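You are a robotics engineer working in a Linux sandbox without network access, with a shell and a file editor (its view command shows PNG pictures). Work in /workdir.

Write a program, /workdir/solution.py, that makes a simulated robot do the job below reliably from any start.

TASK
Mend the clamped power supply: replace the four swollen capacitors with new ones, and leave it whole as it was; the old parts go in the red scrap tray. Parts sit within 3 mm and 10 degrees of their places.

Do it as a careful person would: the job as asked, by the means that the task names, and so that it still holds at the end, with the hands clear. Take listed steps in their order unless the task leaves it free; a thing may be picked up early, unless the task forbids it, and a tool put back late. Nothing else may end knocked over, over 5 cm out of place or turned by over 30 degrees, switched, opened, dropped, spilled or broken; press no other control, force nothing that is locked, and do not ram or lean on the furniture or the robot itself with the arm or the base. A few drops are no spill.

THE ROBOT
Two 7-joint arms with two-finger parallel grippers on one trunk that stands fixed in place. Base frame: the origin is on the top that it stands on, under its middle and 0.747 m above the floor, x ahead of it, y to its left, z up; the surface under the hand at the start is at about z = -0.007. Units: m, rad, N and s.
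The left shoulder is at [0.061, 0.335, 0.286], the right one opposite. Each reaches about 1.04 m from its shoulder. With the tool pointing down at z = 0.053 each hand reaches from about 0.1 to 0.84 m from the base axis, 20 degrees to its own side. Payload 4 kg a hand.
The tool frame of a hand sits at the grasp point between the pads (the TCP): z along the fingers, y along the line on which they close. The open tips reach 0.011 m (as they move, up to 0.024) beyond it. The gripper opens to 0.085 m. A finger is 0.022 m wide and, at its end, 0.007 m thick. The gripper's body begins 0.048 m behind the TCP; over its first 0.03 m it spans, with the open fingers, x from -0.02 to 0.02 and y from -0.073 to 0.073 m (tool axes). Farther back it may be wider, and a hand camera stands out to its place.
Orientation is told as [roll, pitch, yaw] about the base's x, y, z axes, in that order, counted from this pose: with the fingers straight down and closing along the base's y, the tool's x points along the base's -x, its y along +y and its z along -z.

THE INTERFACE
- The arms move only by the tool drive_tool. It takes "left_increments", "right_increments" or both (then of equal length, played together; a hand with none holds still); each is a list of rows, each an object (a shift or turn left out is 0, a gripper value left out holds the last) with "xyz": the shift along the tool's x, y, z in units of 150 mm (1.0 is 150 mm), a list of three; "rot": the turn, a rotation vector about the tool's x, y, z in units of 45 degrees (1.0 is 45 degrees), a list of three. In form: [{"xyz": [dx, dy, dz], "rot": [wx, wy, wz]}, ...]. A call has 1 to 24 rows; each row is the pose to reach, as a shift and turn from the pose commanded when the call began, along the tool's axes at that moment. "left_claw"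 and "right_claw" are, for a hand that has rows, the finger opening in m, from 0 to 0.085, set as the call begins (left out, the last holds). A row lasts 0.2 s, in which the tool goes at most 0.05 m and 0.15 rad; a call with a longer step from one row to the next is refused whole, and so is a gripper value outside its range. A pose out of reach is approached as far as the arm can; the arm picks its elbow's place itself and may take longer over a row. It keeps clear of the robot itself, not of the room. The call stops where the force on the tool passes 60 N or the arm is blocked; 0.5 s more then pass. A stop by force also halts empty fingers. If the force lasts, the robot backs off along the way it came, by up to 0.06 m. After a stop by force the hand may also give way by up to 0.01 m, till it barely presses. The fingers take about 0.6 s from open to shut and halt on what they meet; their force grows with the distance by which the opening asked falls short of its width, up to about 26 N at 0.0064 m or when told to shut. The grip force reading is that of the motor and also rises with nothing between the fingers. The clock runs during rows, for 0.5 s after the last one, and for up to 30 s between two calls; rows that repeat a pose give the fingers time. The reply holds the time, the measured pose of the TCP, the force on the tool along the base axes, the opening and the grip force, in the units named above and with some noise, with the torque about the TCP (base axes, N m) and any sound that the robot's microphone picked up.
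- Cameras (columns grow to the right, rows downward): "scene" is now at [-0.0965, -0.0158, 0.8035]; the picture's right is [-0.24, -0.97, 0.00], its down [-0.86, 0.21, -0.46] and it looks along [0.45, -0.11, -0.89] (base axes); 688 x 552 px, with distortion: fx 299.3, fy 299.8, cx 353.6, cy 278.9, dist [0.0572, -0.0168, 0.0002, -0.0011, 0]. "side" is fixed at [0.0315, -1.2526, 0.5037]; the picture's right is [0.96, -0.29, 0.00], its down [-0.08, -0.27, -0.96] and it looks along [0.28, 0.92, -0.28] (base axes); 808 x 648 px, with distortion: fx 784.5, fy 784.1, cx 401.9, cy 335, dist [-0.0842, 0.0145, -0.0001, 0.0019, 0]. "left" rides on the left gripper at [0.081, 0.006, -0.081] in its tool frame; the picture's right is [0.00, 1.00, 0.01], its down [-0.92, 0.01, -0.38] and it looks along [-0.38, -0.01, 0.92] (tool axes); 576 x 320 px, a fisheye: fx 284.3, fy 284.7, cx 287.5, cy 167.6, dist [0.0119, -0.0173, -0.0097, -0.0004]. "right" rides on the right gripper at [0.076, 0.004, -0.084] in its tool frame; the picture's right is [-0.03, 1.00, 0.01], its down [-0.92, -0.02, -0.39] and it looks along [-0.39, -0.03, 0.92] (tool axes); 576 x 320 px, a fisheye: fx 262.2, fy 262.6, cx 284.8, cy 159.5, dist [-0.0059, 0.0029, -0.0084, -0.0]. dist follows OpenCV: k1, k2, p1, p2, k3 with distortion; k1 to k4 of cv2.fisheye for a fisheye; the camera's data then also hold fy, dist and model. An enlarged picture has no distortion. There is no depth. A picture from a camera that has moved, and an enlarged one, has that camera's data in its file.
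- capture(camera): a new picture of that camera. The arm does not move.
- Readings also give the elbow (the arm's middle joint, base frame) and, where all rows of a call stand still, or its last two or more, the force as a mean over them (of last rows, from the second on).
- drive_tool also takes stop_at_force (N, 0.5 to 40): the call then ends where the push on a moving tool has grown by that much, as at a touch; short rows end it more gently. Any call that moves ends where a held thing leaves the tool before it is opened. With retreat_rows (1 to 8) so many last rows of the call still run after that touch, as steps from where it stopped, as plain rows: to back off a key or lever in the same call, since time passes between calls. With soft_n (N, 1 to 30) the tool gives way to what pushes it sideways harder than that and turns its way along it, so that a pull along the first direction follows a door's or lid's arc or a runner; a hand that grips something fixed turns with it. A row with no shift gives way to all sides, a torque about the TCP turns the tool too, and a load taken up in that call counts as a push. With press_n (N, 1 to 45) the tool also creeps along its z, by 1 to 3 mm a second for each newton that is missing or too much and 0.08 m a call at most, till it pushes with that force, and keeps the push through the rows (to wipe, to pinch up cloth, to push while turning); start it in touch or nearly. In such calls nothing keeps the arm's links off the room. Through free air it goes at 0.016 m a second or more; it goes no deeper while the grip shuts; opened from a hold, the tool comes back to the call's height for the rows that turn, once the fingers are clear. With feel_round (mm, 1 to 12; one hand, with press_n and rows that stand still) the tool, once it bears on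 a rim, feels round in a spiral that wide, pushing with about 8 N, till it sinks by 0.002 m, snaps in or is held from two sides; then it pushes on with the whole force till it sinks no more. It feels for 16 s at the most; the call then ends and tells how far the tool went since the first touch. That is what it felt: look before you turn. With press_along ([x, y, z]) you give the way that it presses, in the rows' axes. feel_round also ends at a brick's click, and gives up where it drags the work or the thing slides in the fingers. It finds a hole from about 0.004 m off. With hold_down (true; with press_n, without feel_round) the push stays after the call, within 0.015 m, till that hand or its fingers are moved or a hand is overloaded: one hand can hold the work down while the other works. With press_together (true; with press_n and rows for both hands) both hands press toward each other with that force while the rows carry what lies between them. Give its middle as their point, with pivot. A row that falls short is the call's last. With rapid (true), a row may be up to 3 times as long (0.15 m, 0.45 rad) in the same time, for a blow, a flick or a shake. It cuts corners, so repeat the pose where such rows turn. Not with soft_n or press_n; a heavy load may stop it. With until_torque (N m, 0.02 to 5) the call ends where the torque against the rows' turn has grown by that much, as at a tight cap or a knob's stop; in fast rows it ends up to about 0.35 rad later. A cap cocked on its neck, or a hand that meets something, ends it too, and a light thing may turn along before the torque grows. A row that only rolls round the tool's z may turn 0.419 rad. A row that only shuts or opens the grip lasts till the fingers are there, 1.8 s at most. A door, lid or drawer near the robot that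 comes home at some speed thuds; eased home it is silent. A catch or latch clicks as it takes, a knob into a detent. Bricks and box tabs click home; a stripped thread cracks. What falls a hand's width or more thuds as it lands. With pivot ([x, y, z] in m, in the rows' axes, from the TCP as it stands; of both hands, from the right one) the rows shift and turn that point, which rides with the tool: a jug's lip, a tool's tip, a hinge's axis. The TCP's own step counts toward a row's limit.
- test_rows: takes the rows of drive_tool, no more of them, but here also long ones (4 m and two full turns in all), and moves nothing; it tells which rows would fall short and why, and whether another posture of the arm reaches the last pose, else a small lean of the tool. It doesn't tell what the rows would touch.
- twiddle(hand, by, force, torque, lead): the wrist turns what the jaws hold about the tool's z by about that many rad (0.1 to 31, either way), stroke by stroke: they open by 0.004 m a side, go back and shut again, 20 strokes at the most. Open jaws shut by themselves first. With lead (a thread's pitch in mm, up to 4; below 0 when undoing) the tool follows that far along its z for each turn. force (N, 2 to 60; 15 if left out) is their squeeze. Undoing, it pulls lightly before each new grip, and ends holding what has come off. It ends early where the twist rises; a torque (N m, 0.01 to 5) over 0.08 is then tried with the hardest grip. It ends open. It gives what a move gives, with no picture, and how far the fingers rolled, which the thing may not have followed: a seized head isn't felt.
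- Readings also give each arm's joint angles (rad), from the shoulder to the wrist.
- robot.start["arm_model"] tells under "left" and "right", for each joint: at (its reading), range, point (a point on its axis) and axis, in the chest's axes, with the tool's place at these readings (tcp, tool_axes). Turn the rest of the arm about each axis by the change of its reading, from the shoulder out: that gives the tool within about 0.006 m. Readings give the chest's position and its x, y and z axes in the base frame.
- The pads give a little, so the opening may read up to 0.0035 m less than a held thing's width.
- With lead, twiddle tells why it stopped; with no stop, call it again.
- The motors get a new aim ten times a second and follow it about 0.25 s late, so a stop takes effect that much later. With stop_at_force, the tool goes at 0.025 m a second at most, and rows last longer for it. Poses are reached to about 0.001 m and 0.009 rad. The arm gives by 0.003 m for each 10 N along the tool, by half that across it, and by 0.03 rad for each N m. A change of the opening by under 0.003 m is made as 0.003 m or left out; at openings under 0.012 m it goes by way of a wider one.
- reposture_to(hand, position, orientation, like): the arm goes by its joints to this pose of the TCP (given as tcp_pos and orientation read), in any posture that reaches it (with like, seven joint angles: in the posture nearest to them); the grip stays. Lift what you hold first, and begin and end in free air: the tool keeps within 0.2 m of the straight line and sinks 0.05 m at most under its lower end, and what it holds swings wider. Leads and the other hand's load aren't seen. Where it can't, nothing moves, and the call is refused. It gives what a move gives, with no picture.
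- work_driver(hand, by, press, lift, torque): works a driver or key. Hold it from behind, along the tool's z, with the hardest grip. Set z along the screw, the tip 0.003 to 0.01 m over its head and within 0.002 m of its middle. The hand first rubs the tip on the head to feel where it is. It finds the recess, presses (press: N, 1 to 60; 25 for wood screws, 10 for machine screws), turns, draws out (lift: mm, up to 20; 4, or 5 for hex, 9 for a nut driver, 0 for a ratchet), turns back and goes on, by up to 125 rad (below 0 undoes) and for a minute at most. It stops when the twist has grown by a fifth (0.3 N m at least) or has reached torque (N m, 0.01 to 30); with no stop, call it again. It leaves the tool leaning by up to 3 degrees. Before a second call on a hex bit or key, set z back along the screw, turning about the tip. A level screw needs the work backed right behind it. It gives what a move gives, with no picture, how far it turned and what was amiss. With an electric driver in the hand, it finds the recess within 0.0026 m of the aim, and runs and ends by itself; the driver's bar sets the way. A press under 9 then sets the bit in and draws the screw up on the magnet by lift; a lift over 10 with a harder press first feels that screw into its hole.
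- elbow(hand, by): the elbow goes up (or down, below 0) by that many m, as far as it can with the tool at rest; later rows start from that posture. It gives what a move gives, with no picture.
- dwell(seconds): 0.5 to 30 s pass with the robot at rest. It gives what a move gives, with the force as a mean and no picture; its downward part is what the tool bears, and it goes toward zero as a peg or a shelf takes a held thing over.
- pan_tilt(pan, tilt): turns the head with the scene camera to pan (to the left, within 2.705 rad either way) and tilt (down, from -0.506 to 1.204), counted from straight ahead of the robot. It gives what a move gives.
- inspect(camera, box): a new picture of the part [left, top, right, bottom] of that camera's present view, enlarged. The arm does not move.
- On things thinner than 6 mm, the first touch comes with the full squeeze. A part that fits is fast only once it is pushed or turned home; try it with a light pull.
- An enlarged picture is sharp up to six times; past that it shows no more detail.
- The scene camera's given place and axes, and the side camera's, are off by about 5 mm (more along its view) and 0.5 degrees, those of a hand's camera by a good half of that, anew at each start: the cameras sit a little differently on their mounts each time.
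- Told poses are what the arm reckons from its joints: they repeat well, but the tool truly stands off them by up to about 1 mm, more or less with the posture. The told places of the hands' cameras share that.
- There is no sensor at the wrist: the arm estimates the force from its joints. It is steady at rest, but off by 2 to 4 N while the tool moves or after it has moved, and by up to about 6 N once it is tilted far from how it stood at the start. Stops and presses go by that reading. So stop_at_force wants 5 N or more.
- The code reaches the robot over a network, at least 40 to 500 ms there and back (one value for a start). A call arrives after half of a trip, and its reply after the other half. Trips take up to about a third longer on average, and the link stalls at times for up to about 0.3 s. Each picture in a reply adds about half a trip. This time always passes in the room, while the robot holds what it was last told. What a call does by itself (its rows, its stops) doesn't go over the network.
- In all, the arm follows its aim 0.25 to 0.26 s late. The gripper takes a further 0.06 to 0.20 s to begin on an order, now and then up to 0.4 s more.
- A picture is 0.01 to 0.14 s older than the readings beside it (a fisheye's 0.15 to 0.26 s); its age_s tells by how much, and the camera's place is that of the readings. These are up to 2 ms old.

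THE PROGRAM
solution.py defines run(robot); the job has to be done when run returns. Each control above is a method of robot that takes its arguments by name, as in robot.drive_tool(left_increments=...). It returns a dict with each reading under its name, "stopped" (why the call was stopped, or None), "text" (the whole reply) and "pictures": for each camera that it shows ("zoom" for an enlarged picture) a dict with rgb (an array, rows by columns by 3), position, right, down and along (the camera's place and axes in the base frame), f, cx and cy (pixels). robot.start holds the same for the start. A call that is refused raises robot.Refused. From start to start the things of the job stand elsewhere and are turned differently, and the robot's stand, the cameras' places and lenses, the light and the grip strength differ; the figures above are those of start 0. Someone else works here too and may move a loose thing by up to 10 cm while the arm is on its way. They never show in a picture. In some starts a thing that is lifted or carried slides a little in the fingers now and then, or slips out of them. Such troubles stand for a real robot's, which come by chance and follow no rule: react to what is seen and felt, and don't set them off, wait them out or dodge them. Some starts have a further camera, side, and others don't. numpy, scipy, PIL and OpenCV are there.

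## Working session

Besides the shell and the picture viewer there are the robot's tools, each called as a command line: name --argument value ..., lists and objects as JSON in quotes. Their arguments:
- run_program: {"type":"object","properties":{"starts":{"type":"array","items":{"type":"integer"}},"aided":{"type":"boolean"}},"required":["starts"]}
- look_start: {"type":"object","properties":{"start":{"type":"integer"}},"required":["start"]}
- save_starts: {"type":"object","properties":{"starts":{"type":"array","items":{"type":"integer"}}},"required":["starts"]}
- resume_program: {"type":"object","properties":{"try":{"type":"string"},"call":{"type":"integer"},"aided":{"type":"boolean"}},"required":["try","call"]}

Start 0 reads:
time: 0.0
left_tcp_pos: [0.447, 0.1079, 0.2807]
left_orientation: [0.0, 0.0, 0.0]
left_wrist_force: [0.0, 0.0, 0.0]
left_moment: [0.0, 0.0, 0.0]
left_grip_width: 0.0851
left_grip_force: 0.1
left_joint angles: [0.122, 0.415, -0.588, 1.496, 0.234, 1.302, 2.407]
left_elbow: [0.2259, 0.3159, 0.672]
right_tcp_pos: [0.5243, -0.4698, 0.2688]
right_orientation: [0.0, 0.002, -0.002]
right_wrist_force: [0.0, 0.0, 0.0]
right_moment: [0.0, 0.0, 0.0]
right_grip_width: 0.0851
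right_grip_force: 0.1
right_joint angles: [0.225, 0.539, 0.866, 1.422, -0.41, 1.368, -2.492]
right_elbow: [0.2769, -0.288, 0.644]
chest position: [-0.0001, -0.0001, 0.2859]
chest axes: [[1.0, 0.0001, 0.0], [-0.0001, 1.0, 0.0], [0.0, 0.0, 1.0]]
head pan, tilt: [-0.244, 1.089]
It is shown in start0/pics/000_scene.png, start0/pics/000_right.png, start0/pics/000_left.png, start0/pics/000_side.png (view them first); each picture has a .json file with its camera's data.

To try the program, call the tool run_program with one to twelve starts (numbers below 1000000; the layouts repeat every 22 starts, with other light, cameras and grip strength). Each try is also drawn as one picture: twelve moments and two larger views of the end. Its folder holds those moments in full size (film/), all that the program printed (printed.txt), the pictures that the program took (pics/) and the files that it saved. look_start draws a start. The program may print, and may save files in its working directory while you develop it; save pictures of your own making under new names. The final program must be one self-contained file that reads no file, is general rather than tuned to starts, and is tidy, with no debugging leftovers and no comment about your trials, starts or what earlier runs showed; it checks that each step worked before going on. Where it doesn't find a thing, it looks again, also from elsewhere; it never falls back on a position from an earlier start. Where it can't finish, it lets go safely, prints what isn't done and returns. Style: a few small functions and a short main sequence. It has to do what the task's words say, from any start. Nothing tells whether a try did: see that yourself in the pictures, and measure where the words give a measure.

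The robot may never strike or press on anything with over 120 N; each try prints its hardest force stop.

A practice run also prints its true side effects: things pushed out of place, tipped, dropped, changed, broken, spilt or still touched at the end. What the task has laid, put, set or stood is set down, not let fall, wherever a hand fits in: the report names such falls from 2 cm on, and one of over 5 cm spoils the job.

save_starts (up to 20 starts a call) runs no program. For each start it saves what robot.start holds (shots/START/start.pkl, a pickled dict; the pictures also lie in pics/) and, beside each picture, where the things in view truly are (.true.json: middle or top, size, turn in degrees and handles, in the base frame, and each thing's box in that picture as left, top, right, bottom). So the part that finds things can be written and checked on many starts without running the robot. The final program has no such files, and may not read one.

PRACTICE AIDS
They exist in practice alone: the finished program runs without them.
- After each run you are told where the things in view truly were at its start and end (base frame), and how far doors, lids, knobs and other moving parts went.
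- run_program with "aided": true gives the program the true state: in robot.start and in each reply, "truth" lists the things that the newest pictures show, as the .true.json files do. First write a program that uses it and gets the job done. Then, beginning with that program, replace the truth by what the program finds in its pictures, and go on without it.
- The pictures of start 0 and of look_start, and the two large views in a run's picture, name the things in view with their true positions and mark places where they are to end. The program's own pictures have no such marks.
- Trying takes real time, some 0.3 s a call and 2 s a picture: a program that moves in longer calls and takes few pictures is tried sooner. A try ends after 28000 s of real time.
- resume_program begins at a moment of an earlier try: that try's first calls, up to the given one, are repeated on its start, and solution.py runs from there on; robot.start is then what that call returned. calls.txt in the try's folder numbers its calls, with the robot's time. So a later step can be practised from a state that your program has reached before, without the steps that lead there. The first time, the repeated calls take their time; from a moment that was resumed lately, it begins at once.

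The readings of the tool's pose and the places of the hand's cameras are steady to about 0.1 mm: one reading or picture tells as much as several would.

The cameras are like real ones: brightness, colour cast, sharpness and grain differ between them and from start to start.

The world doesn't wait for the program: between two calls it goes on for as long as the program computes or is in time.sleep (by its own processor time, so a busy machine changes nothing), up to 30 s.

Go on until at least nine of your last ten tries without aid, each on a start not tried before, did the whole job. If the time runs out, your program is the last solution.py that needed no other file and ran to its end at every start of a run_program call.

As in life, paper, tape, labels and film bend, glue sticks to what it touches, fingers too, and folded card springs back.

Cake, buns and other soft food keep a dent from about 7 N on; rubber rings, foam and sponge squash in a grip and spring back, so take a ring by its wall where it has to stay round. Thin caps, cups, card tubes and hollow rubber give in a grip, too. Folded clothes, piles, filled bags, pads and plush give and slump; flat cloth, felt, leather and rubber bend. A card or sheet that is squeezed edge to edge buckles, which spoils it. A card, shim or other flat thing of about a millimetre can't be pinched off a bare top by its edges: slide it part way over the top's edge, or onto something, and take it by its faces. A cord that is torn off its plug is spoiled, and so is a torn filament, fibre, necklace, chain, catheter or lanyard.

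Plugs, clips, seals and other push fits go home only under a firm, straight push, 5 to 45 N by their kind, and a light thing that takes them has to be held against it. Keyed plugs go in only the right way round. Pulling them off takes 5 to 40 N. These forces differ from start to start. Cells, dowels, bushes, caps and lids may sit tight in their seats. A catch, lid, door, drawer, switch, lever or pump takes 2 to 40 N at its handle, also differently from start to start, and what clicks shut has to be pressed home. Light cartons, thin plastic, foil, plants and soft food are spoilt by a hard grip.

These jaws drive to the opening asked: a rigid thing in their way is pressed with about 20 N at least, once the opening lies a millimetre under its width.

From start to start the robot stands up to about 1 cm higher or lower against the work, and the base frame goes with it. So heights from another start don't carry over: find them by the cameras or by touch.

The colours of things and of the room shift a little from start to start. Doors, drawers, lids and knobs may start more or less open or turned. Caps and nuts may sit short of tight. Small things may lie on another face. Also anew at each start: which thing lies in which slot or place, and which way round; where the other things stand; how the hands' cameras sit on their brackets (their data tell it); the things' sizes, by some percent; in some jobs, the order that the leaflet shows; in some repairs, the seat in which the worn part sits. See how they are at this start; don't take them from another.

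```bash
cd /workdir; ls -laR . | head -50; for f in start0/pics/*.json; do echo $f; cat $f; echo; done; nproc; free -g; python3 -V
```

```text
.:
total 16
drwxr-xr-x  4 agent agent 4096 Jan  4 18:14 .
drwxr-xr-x 22 root  root  4096 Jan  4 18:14 ..
drwxr-xr-x  2 agent agent 4096 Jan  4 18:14 pics
drwxr-xr-x  3 agent agent 4096 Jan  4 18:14 start0

./pics:
total 8
drwxr-xr-x 2 agent agent 4096 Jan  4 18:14 .
drwxr-xr-x 4 agent agent 4096 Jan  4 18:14 ..

./start0:
total 12
drwxr-xr-x 3 agent agent 4096 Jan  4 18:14 .
drwxr-xr-x 4 agent agent 4096 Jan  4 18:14 ..
drwxr-xr-x 2 agent agent 4096 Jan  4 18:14 pics

./start0/pics:
total 1588
drwxr-xr-x 2 agent agent   4096 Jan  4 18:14 .
drwxr-xr-x 3 agent agent   4096 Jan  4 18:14 ..
-rw-r--r-- 1 agent agent    276 Jan  1  1970 000_left.json
-rw-r--r-- 1 agent agent 259738 Jan  1  1970 000_left.png
-rw-r--r-- 1 agent agent    275 Jan  1  1970 000_right.json
-rw-r--r-- 1 agent agent 291125 Jan  1  1970 000_right.png
-rw-r--r-- 1 agent agent    280 Jan  1  1970 000_scene.json
-rw-r--r-- 1 agent agent 437424 Jan  1  1970 000_scene.png
-rw-r--r-- 1 agent agent    276 Jan  1  1970 000_side.json
-rw-r--r-- 1 agent agent 605950 Jan  1  1970 000_side.png
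start0/pics/000_left.json
{"position": [0.3659, 0.1141, 0.3622], "right": [-0.0023, 0.9999, -0.0152], "down": [0.9231, 0.008, 0.3845], "along": [0.3846, -0.0132, -0.923], "f": 284.3, "cx": 287.5, "cy": 167.6, "fy": 284.7, "dist": [0.0119, -0.0173, -0.0097, -0.0004], "model": "fisheye", "age_s": 0.257}
start0/pics/000_right.json
{"position": [0.4485, -0.4653, 0.3536], "right": [0.0331, 0.9993, -0.0156], "down": [0.9228, -0.0246, 0.3845], "along": [0.3839, -0.0271, -0.923], "f": 262.2, "cx": 284.8, "cy": 159.5, "fy": 262.6, "dist": [-0.0059, 0.0029, -0.0084, -0.0], "model": "fisheye", "age_s": 0.229}
start0/pics/000_scene.json
{"position": [-0.0965, -0.0158, 0.8035], "right": [-0.2421, -0.9702, 0.0], "down": [-0.8598, 0.2146, -0.4634], "along": [0.4496, -0.1122, -0.8862], "f": 299.3, "cx": 353.6, "cy": 278.9, "fy": 299.8, "dist": [0.0572, -0.0168, 0.0002, -0.0011, 0], "model": "radial", "age_s": 0.045}
start0/pics/000_side.json
{"position": [0.0315, -1.2526, 0.5037], "right": [0.9563, -0.2925, 0.0], "down": [-0.083, -0.2713, -0.9589], "along": [0.2805, 0.917, -0.2838], "f": 784.5, "cx": 401.9, "cy": 335.0, "fy": 784.1, "dist": [-0.0842, 0.0145, -0.0001, 0.0019, 0], "model": "radial", "age_s": 0.027}
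2
               total        used        free      shared  buff/cache   available
Mem:               3           0           3           0           0           3
Swap:              0           0           0
Python 3.13.15
```

View /workdir/start0/pics/000_scene.png

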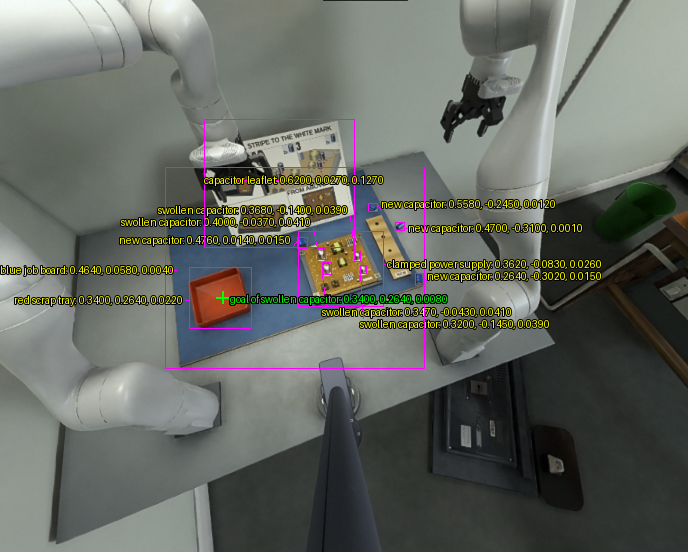

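View /workdir/start0/pics/000_right.png

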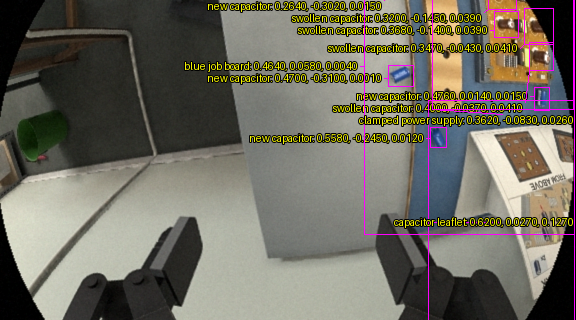

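View /workdir/start0/pics/000_left.png

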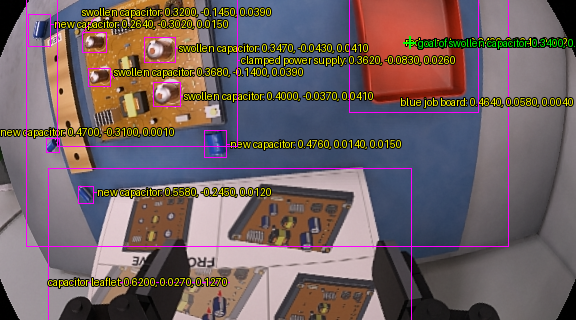

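View /workdir/start0/pics/000_side.png

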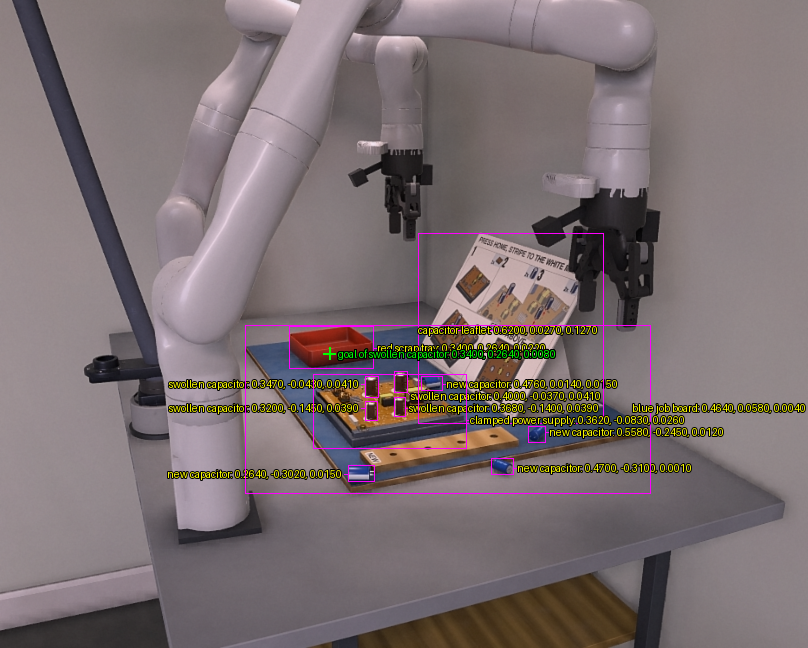

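save_starts --starts '[0,1,2,3,4,5,6,7,8,9,10,11,12,13,14,15,16,17,18,19]'

```text
shots/0: start.pkl, pics/000_scene.true.json, pics/000_right.true.json, pics/000_left.true.json, pics/000_side.true.json
shots/1: start.pkl, pics/000_scene.true.json, pics/000_right.true.json, pics/000_left.true.json, pics/000_side.true.json
shots/2: start.pkl, pics/000_scene.true.json, pics/000_right.true.json, pics/000_left.true.json, pics/000_side.true.json
shots/3: start.pkl, pics/000_scene.true.json, pics/000_right.true.json, pics/000_left.true.json, pics/000_side.true.json
shots/4: start.pkl, pics/000_scene.true.json, pics/000_right.true.json, pics/000_left.true.json, pics/000_side.true.json
shots/5: start.pkl, pics/000_scene.true.json, pics/000_right.true.json, pics/000_left.true.json, pics/000_side.true.json
shots/6: start.pkl, pics/000_scene.true.json, pics/000_right.true.json, pics/000_left.true.json, pics/000_side.true.json
shots/7: start.pkl, pics/000_scene.true.json, pics/000_right.true.json, pics/000_left.true.json, pics/000_side.true.json
shots/8: start.pkl, pics/000_scene.true.json, pics/000_right.true.json, pics/000_left.true.json, pics/000_side.true.json
shots/9: start.pkl, pics/000_scene.true.json, pics/000_right.true.json, pics/000_left.true.json, pics/000_side.true.json
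shots/10: start.pkl, pics/000_scene.true.json, pics/000_right.true.json, pics/000_left.true.json, pics/000_side.true.json
shots/11: start.pkl, pics/000_scene.true.json, pics/000_right.true.json, pics/000_left.true.json, pics/000_side.true.json
shots/12: start.pkl, pics/000_scene.true.json, pics/000_right.true.json, pics/000_left.true.json, pics/000_side.true.json
shots/13: start.pkl, pics/000_scene.true.json, pics/000_right.true.json, pics/000_left.true.json, pics/000_side.true.json
shots/14: start.pkl, pics/000_scene.true.json, pics/000_right.true.json, pics/000_left.true.json, pics/000_side.true.json
shots/15: start.pkl, pics/000_scene.true.json, pics/000_right.true.json, pics/000_left.true.json, pics/000_side.true.json
shots/16: start.pkl, pics/000_scene.true.json, pics/000_right.true.json, pics/000_left.true.json, pics/000_side.true.json
shots/17: start.pkl, pics/000_scene.true.json, pics/000_right.true.json, pics/000_left.true.json, pics/000_side.true.json
shots/18: start.pkl, pics/000_scene.true.json, pics/000_right.true.json, pics/000_left.true.json, pics/000_side.true.json
shots/19: start.pkl, pics/000_scene.true.json, pics/000_right.true.json, pics/000_left.true.json, pics/000_side.true.json
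```

```bash
cd /workdir; ls -R shots | head -40; python3 -c "import cv2, scipy, numpy, PIL; print(cv2.__version__, scipy.__version__, numpy.__version__, PIL.__version__)"; pip list 2>/dev/null
```

```text
shots:
0
1
10
11
12
13
14
15
16
17
18
19
2
3
4
5
6
7
8
9

shots/0:
pics
start.pkl

shots/0/pics:
000_left.json
000_left.png
000_left.true.json
000_right.json
000_right.png
000_right.true.json
000_scene.json
000_scene.png
000_scene.true.json
000_side.json
000_side.png
000_side.true.json

4.12.0 1.16.1 2.3.5 12.3.0
```

```bash
cd /workdir; cat shots/0/pics/000_scene.true.json; echo; python3 -c "
import pickle
d=pickle.load(open('shots/0/start.pkl','rb'))
for k,v in d.items():
    if k=='pictures':
        for c,p in v.items(): print(c,{a:(b if a!='rgb' else b.shape) for a,b in p.items()})
    else: print(k,repr(v))
"; ls shots/*/pics/*side.png | wc -l
```

```text
{"time_s": 0.0, "things": [{"name": "new capacitor", "centre": [0.476, 0.014, 0.015], "size": [0.023, 0.023, 0.035], "yaw": 108.0, "tilt": 90, "foot_top_z": [0.004, 0.027], "box": [297, 237, 307, 248]}, {"name": "new capacitor", "centre": [0.264, -0.302, 0.015], "size": [0.023, 0.023, 0.035], "yaw": 77.0, "tilt": 90, "foot_top_z": [0.004, 0.027], "box": [415, 273, 423, 285]}, {"name": "new capacitor", "centre": [0.47, -0.31, 0.001], "size": [0.017, 0.017, 0.032], "yaw": -63.0, "tilt": 90, "foot_top_z": [-0.007, 0.009], "box": [395, 222, 404, 230]}, {"name": "new capacitor", "centre": [0.558, -0.245, 0.012], "size": [0.017, 0.017, 0.032], "yaw": 155.0, "tilt": 90, "foot_top_z": [0.004, 0.021], "box": [368, 203, 377, 211]}, {"name": "swollen capacitor", "centre": [0.347, -0.043, 0.041], "size": [0.023, 0.023, 0.038], "yaw": -84.0, "tilt": 0, "foot_top_z": [0.022, 0.061], "box": [322, 262, 331, 274]}, {"name": "swollen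 capacitor", "centre": [0.4, -0.037, 0.041], "size": [0.023, 0.023, 0.038], "yaw": -84.0, "tilt": 0, "foot_top_z": [0.022, 0.061], "box": [317, 248, 325, 259]}, {"name": "swollen capacitor", "centre": [0.32, -0.145, 0.039], "size": [0.017, 0.017, 0.034], "yaw": -84.0, "tilt": 0, "foot_top_z": [0.022, 0.056], "box": [360, 265, 366, 273]}, {"name": "swollen capacitor", "centre": [0.368, -0.14, 0.039], "size": [0.017, 0.017, 0.034], "yaw": -84.0, "tilt": 0, "foot_top_z": [0.022, 0.056], "box": [354, 251, 360, 261]}, {"name": "red scrap tray", "top": [0.34, 0.264, 0.008], "size": [0.129, 0.134], "yaw": 99.0}, {"name": "capacitor leaflet", "centre": [0.62, 0.027, 0.127], "size": [0.39, 0.179, 0.247], "yaw": -84.0, "tilt": 0, "foot_top_z": [0.004, 0.25], "box": [204, 119, 354, 247]}, {"name": "blue job board", "centre": [0.464, 0.058, 0.004], "size": [0.695, 0.51, 0.022], "yaw": -84.0, "tilt": 0, "foot_top_z": [-0.007, 0.015], "box": [165, 167, 424, 368]}, {"name": "red scrap tray", "centre": [0.34, 0.264, 0.022], "size": [0.135, 0.139, 0.037], "yaw": 99.0, "tilt": 0, "foot_top_z": [0.004, 0.041], "box": [189, 267, 251, 328]}, {"name": "clamped power supply", "centre": [0.362, -0.083, 0.026], "size": [0.208, 0.195, 0.044], "yaw": -84.0, "tilt": 0, "foot_top_z": [0.004, 0.048], "box": [298, 231, 383, 306]}]}
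stopped None
text 'time: 0.0\nleft_tcp_pos: [0.447, 0.1079, 0.2807]\nleft_orientation: [0.0, 0.0, 0.0]\nleft_wrist_force: [0.0, 0.0, 0.0]\nleft_moment: [0.0, 0.0, 0.0]\nleft_grip_width: 0.0851\nleft_grip_force: 0.1\nleft_joint angles: [0.122, 0.415, -0.588, 1.496, 0.234, 1.302, 2.407]\nleft_elbow: [0.2259, 0.3159, 0.672]\nright_tcp_pos: [0.5243, -0.4698, 0.2688]\nright_orientation: [0.0, 0.002, -0.002]\nright_wrist_force: [0.0, 0.0, 0.0]\nright_moment: [0.0, 0.0, 0.0]\nright_grip_width: 0.0851\nright_grip_force: 0.1\nright_joint angles: [0.225, 0.539, 0.866, 1.422, -0.41, 1.368, -2.492]\nright_elbow: [0.2769, -0.288, 0.644]\nchest position: [-0.0001, -0.0001, 0.2859]\nchest axes: [[1.0, 0.0001, 0.0], [-0.0001, 1.0, 0.0], [0.0, 0.0, 1.0]]\nhead pan, tilt: [-0.244, 1.089]'
time 0.0
left_tcp_pos [0.447, 0.1079, 0.2807]
left_orientation [0.0, 0.0, 0.0]
left_wrist_force [0.0, 0.0, 0.0]
left_moment [0.0, 0.0, 0.0]
left_grip_width 0.0851
left_grip_force 0.1
left_joint angles [0.122, 0.415, -0.588, 1.496, 0.234, 1.302, 2.407]
left_elbow [0.2259, 0.3159, 0.672]
right_tcp_pos [0.5243, -0.4698, 0.2688]
right_orientation [0.0, 0.002, -0.002]
right_wrist_force [0.0, 0.0, 0.0]
right_moment [0.0, 0.0, 0.0]
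right_grip_width 0.0851
right_grip_force 0.1
right_joint angles [0.225, 0.539, 0.866, 1.422, -0.41, 1.368, -2.492]
right_elbow [0.2769, -0.288, 0.644]
chest position [-0.0001, -0.0001, 0.2859]
chest axes [[1.0, 0.0001, 0.0], [-0.0001, 1.0, 0.0], [0.0, 0.0, 1.0]]
head pan, tilt [-0.244, 1.089]
scene {'position': array([-0.0965, -0.0158,  0.8035]), 'right': array([-0.2421, -0.9702,  0.    ]), 'down': array([-0.8598,  0.2146, -0.4634]), 'along': array([ 0.4496, -0.1122, -0.8862]), 'f': 299.3, 'cx': 353.6, 'cy': 278.9, 'fy': 299.8, 'dist': array([ 0.0572, -0.0168,  0.0002, -0.0011,  0.    ]), 'model': 'radial', 'age_s': 0.045, 'rgb': (552, 688, 3)}
right {'position': array([ 0.4485, -0.4653,  0.3536]), 'right': array([ 0.0331,  0.9993, -0.0156]), 'down': array([ 0.9228, -0.0246,  0.3845]), 'along': array([ 0.3839, -0.0271, -0.923 ]), 'f': 262.2, 'cx': 284.8, 'cy': 159.5, 'fy': 262.6, 'dist': array([-0.0059,  0.0029, -0.0084, -0.    ]), 'model': 'fisheye', 'age_s': 0.229, 'rgb': (320, 576, 3)}
left {'position': array([0.3659, 0.1141, 0.3622]), 'right': array([-0.0023,  0.9999, -0.0152]), 'down': array([0.9231, 0.008 , 0.3845]), 'along': array([ 0.3846, -0.0132, -0.923 ]), 'f': 284.3, 'cx': 287.5, 'cy': 167.6, 'fy': 284.7, 'dist': array([ 0.0119, -0.0173, -0.0097, -0.0004]), 'model': 'fisheye', 'age_s': 0.257, 'rgb': (320, 576, 3)}
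side {'position': array([ 0.0315, -1.2526,  0.5037]), 'right': array([ 0.9563, -0.2925,  0.    ]), 'down': array([-0.083 , -0.2713, -0.9589]), 'along': array([ 0.2805,  0.917 , -0.2838]), 'f': 784.5, 'cx': 401.9, 'cy': 335.0, 'fy': 784.1, 'dist': array([-0.0842,  0.0145, -0.0001,  0.0019,  0.    ]), 'model': 'radial', 'age_s': 0.027, 'rgb': (648, 808, 3)}
arm_model {'left': {'at': [0.12252, 0.41521, -0.58853, 1.49557, 0.2344, 1.30184, 2.40733], 'range': [[-3.05433, 3.05433], [-2.19911, 2.19911], [-3.05433, 3.05433], [0.03491, 2.53073], [-3.05433, 3.05433], [-2.04204, 2.04204], [-3.05433, 3.05433]], 'point': [[0.06, 0.33, -0.1283], [0.0607, 0.3353, 0.0], [0.1457, 0.3313, 0.1925], [0.226, 0.3161, 0.3865], [0.3713, 0.1766, 0.3325], [0.447, 0.108, 0.3044], [0.4469, 0.1079, 0.1369]], 'axis': [[0.0, 0.0, -1.0], [0.1222, 0.9925, 0.0], [0.4004, -0.0493, 0.915], [0.6058, 0.7635, -0.2239], [0.7157, -0.6459, -0.2657], [0.67, 0.7424, 0.0], [0.0, 0.0001, -1.0]], 'slides': [False, False, False, False, False, False, False], 'tcp': [0.4469, 0.1079, -0.0051], 'tool_axes': [[-1.0, -0.0001, 0.0], [-0.0001, 1.0, 0.0001], [0.0, 0.0001, -1.0]]}, 'right': {'at': [0.22515, 0.54, 0.86568, 1.42175, -0.40998, 1.36851, -2.49233], 'range': [[-3.05433, 3.05433], [-2.19911, 2.19911], [-3.05433, 3.05433], [0.03491, 2.53073], [-3.05433, 3.05433], [-2.04204, 2.04204], [-3.05433, 3.05433]], 'point': [[0.06, -0.33, -0.1283], [0.0612, -0.3352, 0.0], [0.168, -0.3173, 0.1805], [0.2766, -0.2882, 0.3584], [0.442, -0.4071, 0.3138], [0.5246, -0.47, 0.2924], [0.5244, -0.4698, 0.125]], 'axis': [[0.0, 0.0, 1.0], [-0.2232, 0.9748, 0.0], [-0.5011, -0.1147, -0.8578], [0.492, 0.7776, -0.3915], [-0.7784, 0.5943, 0.2021], [0.6066, 0.795, -0.0011], [0.0016, 0.0002, 1.0]], 'slides': [False, False, False, False, False, False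, False], 'tcp': [0.5242, -0.4699, -0.0171], 'tool_axes': [[-1.0, 0.0026, 0.0016], [0.0026, 1.0, -0.0002], [-0.0016, -0.0002, -1.0]]}}
20
```

```bash
cd /workdir; mkdir -p v; python3 -c "
import cv2,numpy as np
for k in range(2):
    ims=[cv2.imread(f'shots/{i}/pics/000_scene.png')[90:420,110:570] for i in range(k*10,k*10+10)]
    ims+= [ims[0]*0]*2
    cv2.imwrite(f'v/scenes{k}.png',np.vstack([np.hstack(ims[r*4:r*4+4]) for r in range(3)]))
"
```

```text
(no output)
```

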